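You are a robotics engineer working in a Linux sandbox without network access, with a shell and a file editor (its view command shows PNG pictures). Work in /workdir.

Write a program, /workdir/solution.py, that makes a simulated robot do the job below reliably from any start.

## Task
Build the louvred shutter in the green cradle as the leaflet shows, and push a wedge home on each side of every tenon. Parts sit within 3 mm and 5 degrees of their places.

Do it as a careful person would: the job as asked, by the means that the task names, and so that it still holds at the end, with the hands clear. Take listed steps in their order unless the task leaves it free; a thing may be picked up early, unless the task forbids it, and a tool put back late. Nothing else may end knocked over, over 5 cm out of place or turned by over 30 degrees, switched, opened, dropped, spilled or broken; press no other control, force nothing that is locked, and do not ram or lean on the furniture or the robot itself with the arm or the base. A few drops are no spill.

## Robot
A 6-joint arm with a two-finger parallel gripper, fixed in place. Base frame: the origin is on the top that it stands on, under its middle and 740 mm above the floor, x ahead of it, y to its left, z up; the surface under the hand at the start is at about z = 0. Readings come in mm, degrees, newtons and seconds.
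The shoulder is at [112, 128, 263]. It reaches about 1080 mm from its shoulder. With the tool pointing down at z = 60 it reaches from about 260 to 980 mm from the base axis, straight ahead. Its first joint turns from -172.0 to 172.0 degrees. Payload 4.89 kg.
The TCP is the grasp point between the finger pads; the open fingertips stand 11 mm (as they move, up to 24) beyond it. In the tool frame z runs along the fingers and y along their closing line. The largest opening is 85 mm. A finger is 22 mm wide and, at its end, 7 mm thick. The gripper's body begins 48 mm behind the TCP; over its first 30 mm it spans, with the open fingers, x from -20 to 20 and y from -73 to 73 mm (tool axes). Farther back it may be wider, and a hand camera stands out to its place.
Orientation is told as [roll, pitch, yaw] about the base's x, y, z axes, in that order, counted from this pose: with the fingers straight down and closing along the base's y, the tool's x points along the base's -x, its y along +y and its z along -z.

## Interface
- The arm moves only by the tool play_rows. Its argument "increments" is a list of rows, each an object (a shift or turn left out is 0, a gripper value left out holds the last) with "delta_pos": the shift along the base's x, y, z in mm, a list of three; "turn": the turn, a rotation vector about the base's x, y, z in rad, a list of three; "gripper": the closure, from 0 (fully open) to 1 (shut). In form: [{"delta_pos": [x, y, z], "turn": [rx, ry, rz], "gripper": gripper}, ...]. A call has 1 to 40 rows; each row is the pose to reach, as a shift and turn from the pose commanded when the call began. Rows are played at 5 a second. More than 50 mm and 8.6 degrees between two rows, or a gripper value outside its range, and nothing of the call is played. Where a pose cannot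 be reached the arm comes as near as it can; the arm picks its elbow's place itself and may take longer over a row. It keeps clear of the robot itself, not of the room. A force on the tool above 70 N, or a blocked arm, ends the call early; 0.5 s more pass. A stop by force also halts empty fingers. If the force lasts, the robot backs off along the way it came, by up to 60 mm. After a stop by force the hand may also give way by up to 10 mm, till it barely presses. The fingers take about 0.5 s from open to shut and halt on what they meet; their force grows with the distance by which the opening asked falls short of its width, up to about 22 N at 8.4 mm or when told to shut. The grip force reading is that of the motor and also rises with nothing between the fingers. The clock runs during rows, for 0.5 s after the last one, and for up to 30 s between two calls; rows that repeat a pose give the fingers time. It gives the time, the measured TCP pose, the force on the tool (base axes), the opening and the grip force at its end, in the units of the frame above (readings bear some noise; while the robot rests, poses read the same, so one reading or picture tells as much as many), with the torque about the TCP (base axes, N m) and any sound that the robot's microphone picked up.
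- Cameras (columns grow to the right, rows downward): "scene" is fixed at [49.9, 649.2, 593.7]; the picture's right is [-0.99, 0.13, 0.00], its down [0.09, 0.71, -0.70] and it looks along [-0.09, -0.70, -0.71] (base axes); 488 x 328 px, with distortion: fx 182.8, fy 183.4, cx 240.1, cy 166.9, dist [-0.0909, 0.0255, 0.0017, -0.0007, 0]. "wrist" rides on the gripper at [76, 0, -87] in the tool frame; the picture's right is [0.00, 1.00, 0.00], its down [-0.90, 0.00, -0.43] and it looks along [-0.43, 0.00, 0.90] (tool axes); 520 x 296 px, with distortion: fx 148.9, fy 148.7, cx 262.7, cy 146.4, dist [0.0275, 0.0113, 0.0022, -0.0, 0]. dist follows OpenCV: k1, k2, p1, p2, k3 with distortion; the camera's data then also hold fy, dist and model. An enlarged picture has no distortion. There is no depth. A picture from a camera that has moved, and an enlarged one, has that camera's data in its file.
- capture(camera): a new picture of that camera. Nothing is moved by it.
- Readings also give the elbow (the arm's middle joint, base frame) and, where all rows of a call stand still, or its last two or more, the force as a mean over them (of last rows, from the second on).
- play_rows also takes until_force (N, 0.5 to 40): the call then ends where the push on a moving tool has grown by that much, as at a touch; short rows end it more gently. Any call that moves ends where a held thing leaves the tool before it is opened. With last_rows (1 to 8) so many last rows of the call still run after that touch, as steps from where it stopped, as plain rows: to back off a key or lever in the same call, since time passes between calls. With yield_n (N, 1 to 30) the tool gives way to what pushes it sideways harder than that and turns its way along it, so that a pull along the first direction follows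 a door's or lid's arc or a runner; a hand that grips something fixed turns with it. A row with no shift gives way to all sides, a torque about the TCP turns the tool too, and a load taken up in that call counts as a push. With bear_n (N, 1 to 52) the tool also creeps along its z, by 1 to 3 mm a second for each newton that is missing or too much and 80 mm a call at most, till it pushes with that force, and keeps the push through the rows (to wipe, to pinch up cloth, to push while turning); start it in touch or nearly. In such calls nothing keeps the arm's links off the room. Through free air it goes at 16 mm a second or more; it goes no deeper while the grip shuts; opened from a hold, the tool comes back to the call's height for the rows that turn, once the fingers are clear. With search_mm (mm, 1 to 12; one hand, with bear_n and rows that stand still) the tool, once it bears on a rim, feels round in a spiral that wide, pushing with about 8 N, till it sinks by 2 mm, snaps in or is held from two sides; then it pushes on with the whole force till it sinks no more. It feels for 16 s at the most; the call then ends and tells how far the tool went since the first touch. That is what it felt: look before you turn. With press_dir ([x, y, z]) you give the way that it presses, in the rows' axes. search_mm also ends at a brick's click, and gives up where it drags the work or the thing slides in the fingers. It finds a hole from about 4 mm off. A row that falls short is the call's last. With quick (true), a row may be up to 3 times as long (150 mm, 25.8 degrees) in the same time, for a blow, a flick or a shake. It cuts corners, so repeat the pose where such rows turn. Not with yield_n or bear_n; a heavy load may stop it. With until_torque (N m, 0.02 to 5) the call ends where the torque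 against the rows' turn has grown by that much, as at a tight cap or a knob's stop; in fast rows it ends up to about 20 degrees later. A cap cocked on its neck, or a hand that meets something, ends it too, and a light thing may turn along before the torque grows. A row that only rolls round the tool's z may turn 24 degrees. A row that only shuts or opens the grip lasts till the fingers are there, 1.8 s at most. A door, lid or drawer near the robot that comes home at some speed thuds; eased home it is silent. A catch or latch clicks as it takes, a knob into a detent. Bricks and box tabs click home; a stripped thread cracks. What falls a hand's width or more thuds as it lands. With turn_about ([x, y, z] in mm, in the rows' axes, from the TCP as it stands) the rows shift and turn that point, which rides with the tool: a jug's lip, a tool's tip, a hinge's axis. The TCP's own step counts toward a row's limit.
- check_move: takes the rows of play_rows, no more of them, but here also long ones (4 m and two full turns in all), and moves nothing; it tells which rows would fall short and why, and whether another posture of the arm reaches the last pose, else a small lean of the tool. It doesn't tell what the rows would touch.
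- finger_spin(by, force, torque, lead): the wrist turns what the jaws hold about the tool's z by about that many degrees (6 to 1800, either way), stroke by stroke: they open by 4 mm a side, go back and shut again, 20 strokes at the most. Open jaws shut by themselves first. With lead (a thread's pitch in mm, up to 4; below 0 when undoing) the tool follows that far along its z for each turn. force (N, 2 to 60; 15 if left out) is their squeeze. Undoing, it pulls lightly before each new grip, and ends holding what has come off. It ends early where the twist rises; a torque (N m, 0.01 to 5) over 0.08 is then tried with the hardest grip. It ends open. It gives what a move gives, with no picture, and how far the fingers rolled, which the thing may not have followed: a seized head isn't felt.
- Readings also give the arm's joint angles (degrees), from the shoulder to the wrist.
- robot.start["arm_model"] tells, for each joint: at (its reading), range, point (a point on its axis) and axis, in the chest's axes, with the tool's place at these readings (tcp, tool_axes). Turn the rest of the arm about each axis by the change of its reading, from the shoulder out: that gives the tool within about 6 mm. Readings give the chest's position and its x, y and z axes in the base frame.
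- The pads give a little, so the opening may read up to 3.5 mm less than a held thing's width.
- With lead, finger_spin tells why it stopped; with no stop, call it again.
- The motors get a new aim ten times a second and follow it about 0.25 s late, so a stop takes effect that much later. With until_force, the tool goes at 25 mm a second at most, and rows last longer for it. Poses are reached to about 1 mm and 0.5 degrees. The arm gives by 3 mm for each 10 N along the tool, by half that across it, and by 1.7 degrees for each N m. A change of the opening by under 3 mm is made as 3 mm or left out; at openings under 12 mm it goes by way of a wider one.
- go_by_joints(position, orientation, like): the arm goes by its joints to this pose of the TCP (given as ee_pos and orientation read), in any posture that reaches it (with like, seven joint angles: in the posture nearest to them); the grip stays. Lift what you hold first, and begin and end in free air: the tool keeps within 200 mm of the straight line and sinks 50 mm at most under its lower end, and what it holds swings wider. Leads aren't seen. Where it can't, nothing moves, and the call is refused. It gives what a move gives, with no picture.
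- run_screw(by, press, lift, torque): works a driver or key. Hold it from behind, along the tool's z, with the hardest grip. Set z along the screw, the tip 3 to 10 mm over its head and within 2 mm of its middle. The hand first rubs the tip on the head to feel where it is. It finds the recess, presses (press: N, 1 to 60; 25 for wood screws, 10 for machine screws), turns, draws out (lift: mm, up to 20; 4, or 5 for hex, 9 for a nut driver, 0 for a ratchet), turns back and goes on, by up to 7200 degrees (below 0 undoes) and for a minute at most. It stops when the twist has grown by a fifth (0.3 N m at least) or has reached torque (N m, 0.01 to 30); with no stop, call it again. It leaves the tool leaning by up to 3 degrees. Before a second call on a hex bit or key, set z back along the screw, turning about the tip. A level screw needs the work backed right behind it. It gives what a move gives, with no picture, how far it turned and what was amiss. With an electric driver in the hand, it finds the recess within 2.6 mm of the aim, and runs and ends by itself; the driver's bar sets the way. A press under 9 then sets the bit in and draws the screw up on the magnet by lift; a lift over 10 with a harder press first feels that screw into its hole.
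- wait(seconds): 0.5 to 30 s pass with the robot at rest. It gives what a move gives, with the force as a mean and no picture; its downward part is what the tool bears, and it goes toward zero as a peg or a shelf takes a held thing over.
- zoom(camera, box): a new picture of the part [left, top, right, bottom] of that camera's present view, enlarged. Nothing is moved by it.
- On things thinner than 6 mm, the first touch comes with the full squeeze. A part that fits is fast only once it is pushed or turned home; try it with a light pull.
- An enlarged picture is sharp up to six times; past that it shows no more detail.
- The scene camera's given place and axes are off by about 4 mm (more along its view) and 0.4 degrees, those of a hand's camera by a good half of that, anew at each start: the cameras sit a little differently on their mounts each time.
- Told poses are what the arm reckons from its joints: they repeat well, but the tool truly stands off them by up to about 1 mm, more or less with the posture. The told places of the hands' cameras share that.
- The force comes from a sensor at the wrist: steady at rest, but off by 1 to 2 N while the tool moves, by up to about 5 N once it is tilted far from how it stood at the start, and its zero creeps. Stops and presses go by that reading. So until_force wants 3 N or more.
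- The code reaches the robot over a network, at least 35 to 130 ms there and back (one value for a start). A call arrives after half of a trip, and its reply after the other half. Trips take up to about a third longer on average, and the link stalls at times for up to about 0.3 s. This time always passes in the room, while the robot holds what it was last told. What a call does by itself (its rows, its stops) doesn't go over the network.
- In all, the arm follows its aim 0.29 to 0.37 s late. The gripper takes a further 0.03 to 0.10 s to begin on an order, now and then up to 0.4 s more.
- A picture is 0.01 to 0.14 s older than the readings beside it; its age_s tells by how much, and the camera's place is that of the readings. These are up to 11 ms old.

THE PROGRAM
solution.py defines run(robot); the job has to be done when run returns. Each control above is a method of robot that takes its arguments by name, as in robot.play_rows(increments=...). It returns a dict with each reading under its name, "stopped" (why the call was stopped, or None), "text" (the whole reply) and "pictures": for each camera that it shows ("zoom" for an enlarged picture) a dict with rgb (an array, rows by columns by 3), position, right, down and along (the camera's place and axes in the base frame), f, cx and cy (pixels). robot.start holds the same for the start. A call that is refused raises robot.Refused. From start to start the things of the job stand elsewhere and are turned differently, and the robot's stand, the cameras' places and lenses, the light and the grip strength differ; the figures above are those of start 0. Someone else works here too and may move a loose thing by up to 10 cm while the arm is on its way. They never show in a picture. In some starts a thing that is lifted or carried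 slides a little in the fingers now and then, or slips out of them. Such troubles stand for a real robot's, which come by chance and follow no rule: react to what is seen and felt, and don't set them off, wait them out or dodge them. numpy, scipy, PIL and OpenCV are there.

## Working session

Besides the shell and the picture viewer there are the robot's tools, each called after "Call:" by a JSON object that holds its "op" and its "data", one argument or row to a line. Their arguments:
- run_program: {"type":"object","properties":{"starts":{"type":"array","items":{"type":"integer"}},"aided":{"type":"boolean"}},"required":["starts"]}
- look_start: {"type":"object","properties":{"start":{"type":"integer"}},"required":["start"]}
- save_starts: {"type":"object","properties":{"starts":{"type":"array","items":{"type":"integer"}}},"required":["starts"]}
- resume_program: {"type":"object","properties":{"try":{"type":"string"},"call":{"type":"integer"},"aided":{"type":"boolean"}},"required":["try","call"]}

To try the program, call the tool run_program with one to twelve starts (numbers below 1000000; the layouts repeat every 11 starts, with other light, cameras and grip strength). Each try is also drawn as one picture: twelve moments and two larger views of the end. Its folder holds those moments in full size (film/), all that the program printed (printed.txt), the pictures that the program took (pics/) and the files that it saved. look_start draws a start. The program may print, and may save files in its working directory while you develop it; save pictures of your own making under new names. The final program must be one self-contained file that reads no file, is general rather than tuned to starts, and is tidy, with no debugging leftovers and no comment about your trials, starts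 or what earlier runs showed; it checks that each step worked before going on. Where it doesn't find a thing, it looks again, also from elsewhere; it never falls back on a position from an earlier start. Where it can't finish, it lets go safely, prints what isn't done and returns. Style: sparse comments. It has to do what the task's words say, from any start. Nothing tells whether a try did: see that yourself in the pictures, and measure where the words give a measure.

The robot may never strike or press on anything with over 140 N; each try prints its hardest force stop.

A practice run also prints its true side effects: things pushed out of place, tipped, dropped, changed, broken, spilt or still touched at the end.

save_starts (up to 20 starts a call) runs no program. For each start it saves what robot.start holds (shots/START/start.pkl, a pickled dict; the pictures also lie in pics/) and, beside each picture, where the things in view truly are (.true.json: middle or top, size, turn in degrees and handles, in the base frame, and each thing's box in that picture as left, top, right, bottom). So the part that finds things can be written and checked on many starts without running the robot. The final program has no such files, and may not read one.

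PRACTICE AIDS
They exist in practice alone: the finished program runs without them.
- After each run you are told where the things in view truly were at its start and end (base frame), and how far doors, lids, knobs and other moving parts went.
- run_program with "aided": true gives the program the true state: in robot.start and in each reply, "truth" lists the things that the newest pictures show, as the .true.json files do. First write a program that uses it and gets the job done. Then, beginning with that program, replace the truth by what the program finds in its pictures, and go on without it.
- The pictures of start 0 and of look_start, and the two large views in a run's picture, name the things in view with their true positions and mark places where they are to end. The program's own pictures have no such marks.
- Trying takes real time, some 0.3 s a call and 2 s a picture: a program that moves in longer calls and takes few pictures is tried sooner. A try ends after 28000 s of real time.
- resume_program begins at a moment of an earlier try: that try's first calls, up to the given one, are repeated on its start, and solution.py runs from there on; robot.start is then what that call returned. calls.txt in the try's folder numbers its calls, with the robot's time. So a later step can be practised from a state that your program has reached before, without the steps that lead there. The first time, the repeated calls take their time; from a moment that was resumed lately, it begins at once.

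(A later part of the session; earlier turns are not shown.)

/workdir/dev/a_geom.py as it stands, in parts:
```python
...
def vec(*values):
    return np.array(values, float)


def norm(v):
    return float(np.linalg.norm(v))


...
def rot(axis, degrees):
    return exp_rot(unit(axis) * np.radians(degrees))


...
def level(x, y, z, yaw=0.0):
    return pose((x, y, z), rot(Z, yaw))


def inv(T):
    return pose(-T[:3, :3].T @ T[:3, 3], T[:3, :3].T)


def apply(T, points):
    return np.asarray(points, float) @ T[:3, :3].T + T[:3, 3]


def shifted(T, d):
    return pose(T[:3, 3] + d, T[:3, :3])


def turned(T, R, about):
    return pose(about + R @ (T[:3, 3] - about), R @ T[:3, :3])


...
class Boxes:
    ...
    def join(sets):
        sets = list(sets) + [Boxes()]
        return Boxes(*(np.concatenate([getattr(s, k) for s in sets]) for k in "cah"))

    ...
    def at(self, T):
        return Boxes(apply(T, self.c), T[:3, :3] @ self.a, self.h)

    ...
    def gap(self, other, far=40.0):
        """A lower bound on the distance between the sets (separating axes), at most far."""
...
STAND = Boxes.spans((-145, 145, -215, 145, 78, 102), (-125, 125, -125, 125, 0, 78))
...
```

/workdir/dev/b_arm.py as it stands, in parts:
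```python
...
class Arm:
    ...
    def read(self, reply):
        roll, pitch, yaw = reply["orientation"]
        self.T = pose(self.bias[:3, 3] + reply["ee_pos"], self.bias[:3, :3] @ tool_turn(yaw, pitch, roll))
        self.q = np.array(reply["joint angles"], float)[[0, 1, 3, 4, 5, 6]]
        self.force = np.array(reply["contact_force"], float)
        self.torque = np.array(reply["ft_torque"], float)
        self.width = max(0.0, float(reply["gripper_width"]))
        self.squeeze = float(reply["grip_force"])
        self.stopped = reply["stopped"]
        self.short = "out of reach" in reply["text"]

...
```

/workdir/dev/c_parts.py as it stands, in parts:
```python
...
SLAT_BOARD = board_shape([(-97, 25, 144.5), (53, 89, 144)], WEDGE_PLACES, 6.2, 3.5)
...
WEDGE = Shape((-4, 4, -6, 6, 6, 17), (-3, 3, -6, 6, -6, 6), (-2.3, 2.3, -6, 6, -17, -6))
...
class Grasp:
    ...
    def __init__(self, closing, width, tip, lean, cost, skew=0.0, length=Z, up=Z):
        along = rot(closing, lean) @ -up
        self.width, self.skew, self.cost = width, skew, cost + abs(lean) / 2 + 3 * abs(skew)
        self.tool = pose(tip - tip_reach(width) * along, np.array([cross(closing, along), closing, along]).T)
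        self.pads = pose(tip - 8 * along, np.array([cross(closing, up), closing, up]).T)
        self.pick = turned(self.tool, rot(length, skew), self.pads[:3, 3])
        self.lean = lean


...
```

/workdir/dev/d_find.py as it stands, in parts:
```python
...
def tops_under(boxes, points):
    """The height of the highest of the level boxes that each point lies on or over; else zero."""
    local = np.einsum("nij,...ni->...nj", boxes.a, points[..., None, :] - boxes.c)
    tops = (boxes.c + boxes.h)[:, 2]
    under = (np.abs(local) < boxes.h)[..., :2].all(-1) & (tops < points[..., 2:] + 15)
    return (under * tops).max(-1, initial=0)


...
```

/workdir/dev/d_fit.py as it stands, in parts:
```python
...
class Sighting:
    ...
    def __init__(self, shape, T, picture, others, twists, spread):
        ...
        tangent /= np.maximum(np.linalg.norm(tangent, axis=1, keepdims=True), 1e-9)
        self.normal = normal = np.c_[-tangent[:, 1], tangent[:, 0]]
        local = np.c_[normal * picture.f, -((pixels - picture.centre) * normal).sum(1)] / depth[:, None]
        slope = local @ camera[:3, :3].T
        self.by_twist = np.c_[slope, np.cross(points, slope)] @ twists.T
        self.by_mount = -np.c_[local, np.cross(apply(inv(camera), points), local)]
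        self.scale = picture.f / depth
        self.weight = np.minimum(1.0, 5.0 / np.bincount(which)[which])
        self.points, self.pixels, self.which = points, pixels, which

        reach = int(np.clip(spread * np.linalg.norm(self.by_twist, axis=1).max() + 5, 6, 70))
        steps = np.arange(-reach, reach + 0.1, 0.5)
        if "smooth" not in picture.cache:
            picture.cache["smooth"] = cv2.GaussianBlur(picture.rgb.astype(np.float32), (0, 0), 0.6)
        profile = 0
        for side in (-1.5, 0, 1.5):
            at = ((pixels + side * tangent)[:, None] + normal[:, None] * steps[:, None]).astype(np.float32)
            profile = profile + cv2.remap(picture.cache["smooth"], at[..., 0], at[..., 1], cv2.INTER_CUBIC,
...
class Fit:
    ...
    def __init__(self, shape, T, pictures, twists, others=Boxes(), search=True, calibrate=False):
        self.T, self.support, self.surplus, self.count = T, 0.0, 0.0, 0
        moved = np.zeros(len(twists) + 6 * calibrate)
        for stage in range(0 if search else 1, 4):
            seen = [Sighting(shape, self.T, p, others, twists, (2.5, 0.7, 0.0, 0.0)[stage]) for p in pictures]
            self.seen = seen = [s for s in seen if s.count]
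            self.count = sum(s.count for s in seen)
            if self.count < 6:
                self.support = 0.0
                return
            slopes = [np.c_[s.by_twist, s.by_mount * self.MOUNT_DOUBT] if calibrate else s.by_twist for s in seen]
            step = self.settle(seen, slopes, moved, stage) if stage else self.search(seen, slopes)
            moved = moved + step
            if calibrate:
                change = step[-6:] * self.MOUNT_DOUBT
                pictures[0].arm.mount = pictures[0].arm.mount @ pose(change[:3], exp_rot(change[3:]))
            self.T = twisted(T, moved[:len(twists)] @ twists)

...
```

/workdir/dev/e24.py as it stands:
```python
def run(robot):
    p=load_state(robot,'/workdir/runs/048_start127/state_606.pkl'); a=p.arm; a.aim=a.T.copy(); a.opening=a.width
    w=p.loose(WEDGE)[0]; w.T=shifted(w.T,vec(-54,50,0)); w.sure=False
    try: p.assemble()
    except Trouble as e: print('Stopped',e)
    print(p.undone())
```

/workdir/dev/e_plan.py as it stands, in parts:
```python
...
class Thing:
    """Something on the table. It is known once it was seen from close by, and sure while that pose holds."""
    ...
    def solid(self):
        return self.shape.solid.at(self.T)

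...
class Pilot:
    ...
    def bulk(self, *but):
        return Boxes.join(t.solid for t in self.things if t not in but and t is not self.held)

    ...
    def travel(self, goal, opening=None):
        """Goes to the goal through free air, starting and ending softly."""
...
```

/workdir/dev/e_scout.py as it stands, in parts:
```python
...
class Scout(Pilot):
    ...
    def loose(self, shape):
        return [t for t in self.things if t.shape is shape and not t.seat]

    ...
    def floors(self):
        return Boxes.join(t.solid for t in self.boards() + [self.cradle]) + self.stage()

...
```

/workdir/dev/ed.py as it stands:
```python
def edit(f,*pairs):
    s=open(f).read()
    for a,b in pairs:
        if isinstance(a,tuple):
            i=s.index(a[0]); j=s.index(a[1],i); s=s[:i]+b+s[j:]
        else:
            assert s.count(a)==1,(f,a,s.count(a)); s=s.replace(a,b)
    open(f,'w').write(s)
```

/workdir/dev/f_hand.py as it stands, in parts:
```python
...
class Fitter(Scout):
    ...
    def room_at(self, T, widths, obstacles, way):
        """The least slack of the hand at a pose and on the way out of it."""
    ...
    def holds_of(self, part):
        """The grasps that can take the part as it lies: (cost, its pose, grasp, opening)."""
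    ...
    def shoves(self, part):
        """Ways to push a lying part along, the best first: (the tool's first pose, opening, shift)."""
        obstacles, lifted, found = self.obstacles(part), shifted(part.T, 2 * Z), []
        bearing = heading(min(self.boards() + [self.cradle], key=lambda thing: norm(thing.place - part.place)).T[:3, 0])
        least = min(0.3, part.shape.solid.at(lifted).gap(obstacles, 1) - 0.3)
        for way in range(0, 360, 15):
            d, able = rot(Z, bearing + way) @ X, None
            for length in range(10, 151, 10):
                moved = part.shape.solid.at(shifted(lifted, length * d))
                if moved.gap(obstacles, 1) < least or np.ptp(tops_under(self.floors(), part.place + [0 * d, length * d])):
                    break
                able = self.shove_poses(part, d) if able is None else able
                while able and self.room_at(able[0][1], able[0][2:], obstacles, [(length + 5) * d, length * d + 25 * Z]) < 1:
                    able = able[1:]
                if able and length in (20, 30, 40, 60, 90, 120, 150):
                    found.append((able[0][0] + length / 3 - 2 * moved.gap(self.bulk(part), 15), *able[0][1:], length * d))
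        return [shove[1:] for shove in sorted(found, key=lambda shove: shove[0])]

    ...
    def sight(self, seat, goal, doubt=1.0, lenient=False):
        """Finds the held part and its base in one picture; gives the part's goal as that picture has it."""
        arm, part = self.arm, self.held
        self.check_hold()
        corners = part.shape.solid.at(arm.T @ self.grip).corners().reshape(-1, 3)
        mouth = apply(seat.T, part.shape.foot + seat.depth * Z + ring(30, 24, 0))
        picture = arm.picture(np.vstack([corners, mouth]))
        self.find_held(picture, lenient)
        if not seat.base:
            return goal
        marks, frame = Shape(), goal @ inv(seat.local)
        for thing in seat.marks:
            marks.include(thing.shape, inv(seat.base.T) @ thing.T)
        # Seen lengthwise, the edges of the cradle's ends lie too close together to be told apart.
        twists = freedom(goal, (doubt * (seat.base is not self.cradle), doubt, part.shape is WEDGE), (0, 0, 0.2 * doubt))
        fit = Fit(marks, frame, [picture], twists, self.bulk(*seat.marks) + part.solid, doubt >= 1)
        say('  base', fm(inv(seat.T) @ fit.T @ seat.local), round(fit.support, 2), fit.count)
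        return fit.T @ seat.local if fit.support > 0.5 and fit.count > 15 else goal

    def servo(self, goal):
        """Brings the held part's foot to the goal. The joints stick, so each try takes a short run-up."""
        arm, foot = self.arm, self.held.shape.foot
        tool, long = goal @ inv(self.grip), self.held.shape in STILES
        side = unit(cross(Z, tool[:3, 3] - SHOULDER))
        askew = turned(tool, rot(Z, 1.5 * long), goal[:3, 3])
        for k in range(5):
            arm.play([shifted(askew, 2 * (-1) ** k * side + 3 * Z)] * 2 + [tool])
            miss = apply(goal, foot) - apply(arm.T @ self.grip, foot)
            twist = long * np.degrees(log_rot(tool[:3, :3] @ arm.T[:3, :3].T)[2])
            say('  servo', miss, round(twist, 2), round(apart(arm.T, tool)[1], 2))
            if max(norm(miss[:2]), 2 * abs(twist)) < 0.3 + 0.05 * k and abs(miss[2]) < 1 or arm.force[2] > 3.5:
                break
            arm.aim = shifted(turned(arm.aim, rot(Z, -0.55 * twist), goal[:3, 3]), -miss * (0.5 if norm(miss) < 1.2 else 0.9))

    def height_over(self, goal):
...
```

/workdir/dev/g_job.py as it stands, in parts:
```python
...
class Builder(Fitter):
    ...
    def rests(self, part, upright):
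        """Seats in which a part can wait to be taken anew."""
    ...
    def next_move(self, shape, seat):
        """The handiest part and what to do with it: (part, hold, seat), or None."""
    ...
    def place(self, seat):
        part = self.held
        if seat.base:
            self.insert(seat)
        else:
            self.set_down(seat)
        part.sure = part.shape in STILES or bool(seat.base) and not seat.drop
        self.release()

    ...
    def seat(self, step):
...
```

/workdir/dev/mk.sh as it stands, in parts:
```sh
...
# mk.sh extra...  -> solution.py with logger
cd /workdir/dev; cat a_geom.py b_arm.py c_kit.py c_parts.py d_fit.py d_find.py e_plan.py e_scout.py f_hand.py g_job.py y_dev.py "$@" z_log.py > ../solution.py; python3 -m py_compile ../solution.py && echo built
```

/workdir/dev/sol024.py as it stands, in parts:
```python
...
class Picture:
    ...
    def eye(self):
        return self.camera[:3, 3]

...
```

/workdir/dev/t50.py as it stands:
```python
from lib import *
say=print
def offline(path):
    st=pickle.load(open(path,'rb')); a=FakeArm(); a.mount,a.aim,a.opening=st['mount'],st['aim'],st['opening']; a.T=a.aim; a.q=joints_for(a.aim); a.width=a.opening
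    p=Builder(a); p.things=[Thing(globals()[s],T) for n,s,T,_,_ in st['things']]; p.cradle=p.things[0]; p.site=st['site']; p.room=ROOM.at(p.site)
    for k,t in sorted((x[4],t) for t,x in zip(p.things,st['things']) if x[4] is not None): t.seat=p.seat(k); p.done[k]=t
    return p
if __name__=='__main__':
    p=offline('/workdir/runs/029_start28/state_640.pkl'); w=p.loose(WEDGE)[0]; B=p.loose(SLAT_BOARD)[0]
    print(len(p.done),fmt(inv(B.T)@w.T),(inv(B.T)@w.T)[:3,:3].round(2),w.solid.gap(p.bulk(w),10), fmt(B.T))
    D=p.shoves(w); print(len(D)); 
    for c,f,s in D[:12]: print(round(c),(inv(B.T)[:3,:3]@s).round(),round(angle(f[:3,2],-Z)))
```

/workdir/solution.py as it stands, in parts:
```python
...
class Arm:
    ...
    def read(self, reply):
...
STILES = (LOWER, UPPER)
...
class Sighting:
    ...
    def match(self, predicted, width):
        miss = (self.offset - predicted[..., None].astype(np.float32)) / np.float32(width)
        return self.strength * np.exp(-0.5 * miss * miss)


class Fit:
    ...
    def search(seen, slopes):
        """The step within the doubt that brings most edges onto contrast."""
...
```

```bash
cd /workdir/dev; cat > t70.py <<'EOF'
from t50 import *
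import time,re
from multiprocessing import Pool
np.set_printoptions(precision=0,suppress=True,linewidth=200)
def chain(p,w,seat):
    out=[]; t=time.time()
    for _ in range(4):
        m=p.next_move(w.shape,seat)
        if not m: out.append('NONE' if p.holds_of(w) else 'nohold'); break
        _,h,tg=m; out.append(f"{h[2].lean}>z{tg.T[2,3]:.0f}")
        if tg.base is seat.base: break
        w.T=tg.T
    return ' '.join(out)+f' ({time.time()-t:.0f}s)'
def st(run,n):
    return next(q for q in map(offline,sorted(glob.glob(f'/workdir/runs/{run}/state_*.pkl'),key=lambda f:int(f.split('_')[-1][:-4]))) if len(q.done)==n)
def one(run):
    p=st(run,18); out=[]; rng=np.random.default_rng(int(run[-3:]))
    w=p.loose(WEDGE)[0] if p.loose(WEDGE) else Thing(WEDGE,np.eye(4))
    if w not in p.things: p.things.append(w)
    B=p.loose(SLAT_BOARD)[0]; n=0
    while n<5:
        q=apply(B.T,vec(rng.uniform(-160,200),rng.uniform(-200,200),0))
        rest=WEDGE.rests[rng.integers(1,5)]
        T=level(q[0],q[1],float(tops_under(p.floors(),q[None])[0]),rng.uniform(0,360))@rest
        if WEDGE.solid.at(shifted(T,2*Z)).gap(p.bulk(w)+STAND,2)<=0: continue
        w.T=T; n+=1; out.append(chain(p,w,p.seat(18)))
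    return f'{run[-3:]} '+' | '.join(out)
for o in Pool(2).imap(one,['048_start127','048_start122','048_start123','047_start116','047_start120','048_start131','048_start130','048_start132'],1): print(o,flush=True)
EOF
OMP_NUM_THREADS=1 timeout 550 python3 t70.py 2>&1 | tail -30 | cut -c1-220
```

```text
127 0>z3 -38>z170 (3s) | nohold (1s) | 0>z6 -38>z170 (3s) | nohold (0s) | nohold (0s)
122 nohold (0s) | 0>z6 -38>z170 (18s) | 0>z6 -38>z170 (3s) | -35>z3 -38>z170 (1s) | -72>z3 -38>z170 (2s)
123 nohold (1s) | 45>z28 0>z170 (1s) | 12>z6 -38>z170 (3s) | 12>z6 -38>z170 (1s) | 42>z3 -38>z170 (1s)
116 0>z6 -38>z170 (21s) | 38>z28 25>z170 (1s) | -38>z170 (0s) | 0>z3 -38>z170 (10s) | nohold (2s)
120 nohold (0s) | -62>z3 -38>z170 (5s) | nohold (0s) | 0>z6 -38>z170 (3s) | nohold (0s)
131 45>z28 -25>z170 (1s) | nohold (0s) | -20>z3 -38>z170 (11s) | nohold (0s) | nohold (0s)
130 52>z170 (0s) | -72>z6 -38>z170 (12s) | -38>z170 (1s) | 52>z170 (0s) | 52>z170 (0s)
132 12>z6 -38>z170 (5s) | -90>z6 -38>z170 (13s) | 72>z3 38>z170 (4s) | -38>z170 (0s) | nohold (1s)
```

```bash
cd /workdir/dev; cat > strip.py <<'EOF'
"""Writes the final program: the sources without their logging lines."""
import re,ast,sys
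parts='a_geom b_arm c_kit c_parts d_fit d_find e_plan e_scout f_hand g_job'.split()
text=''.join(open(f'/workdir/dev/{p}.py').read() for p in parts)
dev=re.compile(r"\s*(if shape in STILES: )?(say\(|self\.st\(|save_state\()")
text='\n'.join(l for l in text.split('\n') if not dev.match(l)).rstrip('\n')+'\n'
tree=ast.parse(text)
assert not re.search(r'\bsay\b|\bLOG\b|\.st\(|pickle|open\(|\bfm\(',text)
for f in ast.walk(tree):
    if isinstance(f,ast.FunctionDef):
        names=[n for n in ast.walk(f) if isinstance(n,ast.Name)]
        unused={n.id for n in names if isinstance(n.ctx,ast.Store)}-{n.id for n in names if isinstance(n.ctx,ast.Load)}-{'_'}
        unused|={a.arg for a in f.args.args}-{n.id for n in names}-{'self'}
        if unused: print('unused in',f.name,unused)
words=re.findall(r'\w+',text)
for n in ast.walk(tree):
    name=n.name if isinstance(n,(ast.FunctionDef,ast.ClassDef)) else n.id if isinstance(n,ast.Name) and isinstance(n.ctx,ast.Store) else n.attr if isinstance(n,ast.Attribute) and isinstance(n.ctx,ast.Store) else None
    if name and words.count(name)==1 and not name.startswith('__') and name!='run': print('only once:',name)
stored={n.attr for n in ast.walk(tree) if isinstance(n,ast.Attribute) and isinstance(n.ctx,ast.Store)}
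print('attributes never read:',stored-{n.attr for n in ast.walk(tree) if isinstance(n,ast.Attribute) and isinstance(n.ctx,ast.Load)})
print(len(text.split('\n')),'lines; long:',[(k+1,len(l)) for k,l in enumerate(text.split('\n')) if len(l)>124])
open(sys.argv[1] if sys.argv[1:] else '/workdir/solution.py','w').write(text)
EOF
python3 strip.py /tmp/final.py; cat d_find.py
```

```text
unused in set_down {'arm'}
only once: torque
attributes never read: {'points', 'skew', 'torque', 'seen', 'which', 'lean'}
2051 lines; long: [(880, 129), (893, 134), (898, 131), (1471, 125), (1648, 126)]
# ---------------------------------------------------------------- finding things by colour

CELL = 5.0


def tints(picture):
    """Logarithms of the red, green and blue."""
    if "tints" not in picture.cache:
        picture.cache["tints"] = np.log(cv2.GaussianBlur(picture.rgb, (0, 0), 0.7) + np.float32(8)).transpose(2, 0, 1)
    return picture.cache["tints"]


def sample(picture, field, points):
    """The field's values where the points show, and zero where they don't."""
    at = picture.project(points)[0].astype(np.float32)
    return cv2.remap(np.float32(field), at[..., 0], at[..., 1], cv2.INTER_LINEAR) * picture.holds(points)


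def greens(picture):
    r, g, b = tints(picture)
    return (g > r) & (2 * g - r - b > 0.27) & (r > b)


def find_cradle(pictures):
    """The green plate's rough pose (its y away from the robot), or None."""
    x, y = np.meshgrid(np.arange(-700, 1100, CELL), np.arange(-1000, 1000, CELL))
    grid, evidence = np.dstack([x, y, np.full_like(x, 10)]), 0
    for picture in pictures:
        r, _, b = tints(picture)
        evidence = evidence + sample(picture, 1.1 * greens(picture) - 1.0 * (b - r > 0.04) - 0.1, grid)
    evidence = np.float32(np.clip(evidence, -1, 1.3))
    kx, ky = np.meshgrid(*[np.arange(-45, 46) * CELL] * 2)
    best, found = 0.35, None
    for yaw in range(0, 180, 3):
        u, v = np.abs(np.dstack([kx, ky]) @ rot(Z, yaw)[:2, :2]).transpose(2, 0, 1)
        inside = (u < 175) & (v < 75)
        around = (u < 195) & (v < 100) & ~inside
        score = (cv2.filter2D(evidence, -1, np.float32(inside))
                 - 0.5 * cv2.filter2D(np.maximum(evidence, -0.3), -1, np.float32(around))) / inside.sum()
        if score.max() > best:
            k = np.unravel_index(score.argmax(), score.shape)
            away = (rot(Z, yaw) @ Y) @ grid[k] > 0
            best, found = score.max(), level(x[k], y[k], 0, yaw if away else yaw + 180)
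    return found


def hue(picture, shape, cast, height):
    """How much each pixel looks like the shape's stuff, from -1 to 1; cast is the table's red over blue."""
    r, g, b = tints(picture)
    warm = r - b - cast
    if shape is WEDGE:
        size = int(picture.f * 12 / norm(picture.on_plane(picture.size / 2, height) - picture.eye)) * 2 + 5
        red = cv2.GaussianBlur(r - g, (0, 0), 0.8)
        ground = cv2.morphologyEx(cv2.GaussianBlur(red, (0, 0), 2), cv2.MORPH_OPEN, np.ones((size, size)))
        field = np.minimum(red - ground - 0.11, red - cast / 3 - 0.2) / 0.06
    elif shape is SLAT:
        field = (warm - 0.65) / 0.12
    elif shape in BOARDS:
        field = (warm - 0.09) / 0.05
    else:
        bright = np.minimum(g - max(np.percentile(g, 99.5), 5.3) + 0.14, warm - 0.03) / 0.05
        field = np.maximum.reduce([(warm * np.exp(r) - 48) / 14, (warm - 0.55) / 0.1, bright])
    return np.where(greens(picture), -1, np.clip(field, -1, 1))


def covered(picture, boxes, stage=Boxes()):
    """The pixels that the boxes take up, but for what lies behind the stage's top."""
    pixels = np.dstack(np.meshgrid(*[(np.arange(n // 4) + 0.5) * n / (n // 4) - 0.5 for n in picture.size]))
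    far = picture.eye + 3000 * picture.rays(pixels).reshape(-1, 3)
    if len(stage.c):
        on_top = picture.on_plane(pixels, stage.corners()[..., 2].max() + 3).reshape(-1, 3)
        far = np.where((tops_under(stage.grown(5), on_top) > 0)[:, None], on_top, far)
    mask = np.float32(boxes.hide(picture.eye, far).reshape(pixels.shape[:2]))
    return cv2.resize(mask, picture.rgb.shape[1::-1]) > 0.2


def tops_under(boxes, points):
    """The height of the highest of the level boxes that each point lies on or over; else zero."""
    local = np.einsum("nij,...ni->...nj", boxes.a, points[..., None, :] - boxes.c)
    tops = (boxes.c + boxes.h)[:, 2]
    under = (np.abs(local) < boxes.h)[..., :2].all(-1) & (tops < points[..., 2:] + 15)
    return (under * tops).max(-1, initial=0)


class Hunt:
    """Looks for poses in which a shape's stuff shows inside it, and not around it, in all of the pictures."""

    def __init__(self, shape, pictures, scout, known, allowed):
        self.shape, self.pictures, self.allowed = shape, pictures, allowed
        self.random = random = np.random.default_rng(2)
        self.floors, self.decoys = scout.floors(), np.reshape(scout.decoys[shape], (-1, 3))
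        self.stage = stage = scout.stage() if shape is WEDGE else Boxes()
        self.levels = [0] if shape in BOARDS else [0, 0, BOARD, BOARD, PLATE, RACK, *(stage.c + stage.h)[:, 2]]
        self.fields = [np.float32(hue(p, shape, scout.cast, max(self.levels) ** 0.9 + 4)
                                  * ~covered(p, known.grown(2) + p.hand.grown(3) + p.body, stage)) for p in pictures]
        boxes = shape.solid[:1] if shape in BOARDS else shape.solid
        corners, self.margin = boxes.corners(), 3 + boxes.h.max() / 25
        self.reach = np.linalg.norm(corners, axis=2).max()
        which = random.integers(len(boxes.c), size=300)
        spread = random.uniform(-1, 1, (300, 3))
        self.inner = np.vstack([*boxes.grown(-0.8).corners(), (boxes.c[which] + 0.9 * spread * boxes.h[which])[:50]])
        spread[np.arange(300), random.integers(3, size=300)] *= 1e6
        outer = boxes.c[which] + np.clip(spread, -1, 1) * (boxes.h[which] + self.margin)
        clear = (np.abs(outer[:, None] - boxes.c) - boxes.h).max(2).min(1) > 0.9 * self.margin
        self.outer = outer[clear & ((np.abs(spread[:, 2]) < 1) | (boxes.h[:, 2].max() > 30))][:60]

    def scores(self, poses):
        points = np.vstack([self.inner, self.outer]) @ poses[:, :3, :3].transpose(0, 2, 1) + poses[:, None, :3, 3]
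        total, count, least = np.zeros(points.shape[:2]), np.zeros(points.shape[:2]), np.ones(points.shape[:2])
        for picture, field in zip(self.pictures, self.fields):
            near = picture.holds(poses[:, :3, 3], -picture.f * self.reach / 250)
            near &= ~self.stage.grown((8, 8, -5)).hide(picture.eye, poses[:, :3, 3])
            if near.any():
                values = sample(picture, field, points[near])
                total[near] += values
                count[near] += values != 0
                least[near] = np.where(values != 0, np.minimum(least[near], values), least[near])
        n = len(self.inner)
        inside, around = (total / (count + 0.5))[:, :n].mean(1), (np.maximum(least, 0) * (count > 0))[:, n:].mean(1)
        return inside - 0.8 * around - self.oddness(poses)

    def oddness(self, poses):
        """A penalty for floating, for sinking into the table and for places that deceived before."""
        places = poses[:, :3, 3]
        lowest = (poses[:, 2, :3] @ self.inner.T).min(1) + places[:, 2]
        floating = np.maximum(lowest - np.maximum(tops_under(self.floors, places), BOARD) - 1, 0)
        decoys = (np.linalg.norm(places[:, None] - self.decoys, axis=2) < 35).sum(1)
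        return 0.01 * floating + 0.03 * np.maximum(-lowest, 0) + 0.15 * decoys + 2 * ~self.allowed(places)

    def seeds(self, count):
        """Resting poses that touch pixels of the right colour."""
        random, poses = self.random, []
        rests = self.shape.rests[:1] if self.shape in STILES else 2 * self.shape.rests + self.shape.leans
        rests = np.array([level(0, 0, 0, yaw) @ T for yaw in range(0, 360, 5) for T in rests])
        for picture, field in zip(self.pictures, self.fields):
            pixels = np.argwhere(field > 0.2)[:, ::-1]
            for height in self.levels:
                spots = picture.on_plane(pixels, height + 12)
                able = pixels[self.allowed(spots, 40 + self.reach / 2)
                              & (tops_under(self.floors.grown((20, 20, 0)), spots) >= height)]
                if len(able):
                    n = min(count // len(self.levels), 2 * len(able)) + 1
                    T = rests[random.integers(len(rests), size=n)]
                    T[:, 2, 3] += height
                    p = np.einsum("nij,nj->ni", T[:, :3, :3], self.inner[random.integers(len(self.inner), size=n)]) + T[:, :3, 3]
                    T[:, :3, 3] += picture.on_plane(able[random.integers(len(able), size=n)], p[:, 2:]) - p
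                    poses.append(T)
        return np.concatenate(poses + [np.zeros((0, 4, 4))])

    def best(self):
        """The best score and its pose."""
        poses, free = self.seeds(6000 // len(self.pictures)), self.shape not in BOARDS
        if not len(poses):
            return -1.0, None
        for size, keep in zip(0.65 ** np.arange(8), (60, 40, 30, 20, 12, 8, 6, 6)):
            kept = []
            for T in poses[np.argsort(-self.scores(poses))[:400]]:
                if len(kept) < keep and all(np.abs((T - K)[:3] * (*[self.reach] * 3, 1)).max() > size * self.reach / 4 for K in kept):
                    kept.append(T)
            poses = np.repeat(kept, 20, 0)
            steps = size * self.random.normal(size=(len(poses), 6)) * (np.arange(len(poses)) % 20 > 0)[:, None]
            steps *= self.random.random(steps.shape) < 0.6
            poses[:, :3, :3] = Rotation.from_rotvec(steps[:, :3] * (0.05 * free, 0.05 * free, 0.25)).as_matrix() @ poses[:, :3, :3]
            poses[:, :3, 3] += steps[:, 3:] * (self.reach / 5, self.reach / 5, 4 * free)
        scores = self.scores(poses)
        return scores.max(), poses[scores.argmax()]

    def strike(self, T):
        """Takes the shape at this pose out of the pictures."""
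        for picture, field in zip(self.pictures, self.fields):
            field[covered(picture, self.shape.solid.grown(self.margin).at(T))] = 0


class Match(Hunt):
    """A hunt round one place, where the shape's outline has to cover its stuff."""

    def __init__(self, shape, pictures, scout, known, T):
        radius = 28 + shape.size / 5
        super().__init__(shape, pictures, scout, known,
                         lambda p, margin=0: np.linalg.norm(p - T[:3, 3], axis=-1) < radius + margin)
        self.decoys = self.decoys[:0]
        for picture, field in zip(pictures, self.fields):
            field[(field > 0) & ~covered(picture, shape.solid.grown(radius).at(T))] = 0

    def scores(self, poses):
        gain, total = np.zeros(len(poses)), 1.0
        for picture, field in zip(self.pictures, self.fields):
            small = cv2.resize(field, None, fx=0.5, fy=0.5, interpolation=cv2.INTER_AREA)
            total += np.maximum(small, 0).sum()
            hulls = [picture.project(hull @ poses[:, :3, :3].transpose(0, 2, 1) + poses[:, None, :3, 3])[0]
                     for hull in self.shape.hulls]
            for k, outlines in enumerate(zip(*[np.int32(4 * hull - 2) for hull in hulls])):
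                mask = np.zeros(small.shape, np.uint8)
                for points in outlines:
                    cv2.fillConvexPoly(mask, cv2.convexHull(points), 1, shift=3)
                gain[k] += cv2.mean(small, mask)[0] * cv2.countNonZero(mask)
        return gain / total - self.oddness(poses)
```

```bash
cd /workdir/dev; python3 - <<'EOF'
from ed import edit
edit('f_hand.py',("""        arm, part = self.arm, self.held
        self.travel(shifted(seat.T, 30 * Z) @ inv(self.grip))""","""        part = self.held
        self.travel(shifted(seat.T, 30 * Z) @ inv(self.grip))"""))
edit('b_arm.py',("""        self.torque = np.array(reply["ft_torque"], float)\n""",""))
edit('d_fit.py',("        self.points, self.pixels, self.which = points, pixels, which\n","        self.points, self.pixels, self.which = points, pixels, which  # dev\n"),
 ("            self.seen = seen = [s for s in seen if s.count]\n","            seen = [s for s in seen if s.count]\n"))
edit('c_parts.py',("        self.width, self.skew, self.cost = width, skew, cost + abs(lean) / 2 + 3 * abs(skew)\n","        self.width, self.cost = width, cost + abs(lean) / 2 + 3 * abs(skew)\n"),
 ("        self.lean = lean\n","        self.lean, self.skew = lean, skew  # dev\n"))
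edit('d_find.py',("""                    p = np.einsum("nij,nj->ni", T[:, :3, :3], self.inner[random.integers(len(self.inner), size=n)]) + T[:, :3, 3]
""","""                    inner = self.inner[random.integers(len(self.inner), size=n)]
                    p = np.einsum("nij,nj->ni", T[:, :3, :3], inner) + T[:, :3, 3]
"""),
("""            kept = []
""","""            kept, scale = [], (*[self.reach] * 3, 1)
"""),
("np.abs((T - K)[:3] * (*[self.reach] * 3, 1)).max()","np.abs((T - K)[:3] * scale).max()"),
("""            poses[:, :3, :3] = Rotation.from_rotvec(steps[:, :3] * (0.05 * free, 0.05 * free, 0.25)).as_matrix() @ poses[:, :3, :3]
""","""            turns = Rotation.from_rotvec(steps[:, :3] * (0.05 * free, 0.05 * free, 0.25)).as_matrix()
            poses[:, :3, :3] = turns @ poses[:, :3, :3]
"""))
edit('f_hand.py',("""            arm.aim = shifted(turned(arm.aim, rot(Z, -0.55 * twist), goal[:3, 3]), -miss * (0.5 if norm(miss) < 1.2 else 0.9))
""","""            share = 0.5 if norm(miss) < 1.2 else 0.9
            arm.aim = shifted(turned(arm.aim, rot(Z, -0.55 * twist), goal[:3, 3]), -share * miss)
"""),
("""                while able and self.room_at(able[0][1], able[0][2:], obstacles, [(length + 5) * d, length * d + 25 * Z]) < 1:
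""","""                ends = [(length + 5) * d, length * d + 25 * Z]
                while able and self.room_at(able[0][1], able[0][2:], obstacles, ends) < 1:
"""))
s=open('strip.py').read().replace(r'''dev=re.compile(r"\s*(if shape in STILES: )?(say\(|self\.st\(|save_state\()")''',r'''dev=re.compile(r"\s*(if shape in STILES: )?(say\(|self\.st\(|save_state\()|.*  # dev$")''')
open('strip.py','w').write(s)
EOF
python3 strip.py /tmp/final.py; grep -n "torque" *_*.py | head -3; ./mk.sh; mkdir -p bak52; cp ?_*.py bak52/
```

```text
attributes never read: set()
2052 lines; long: []
built
```

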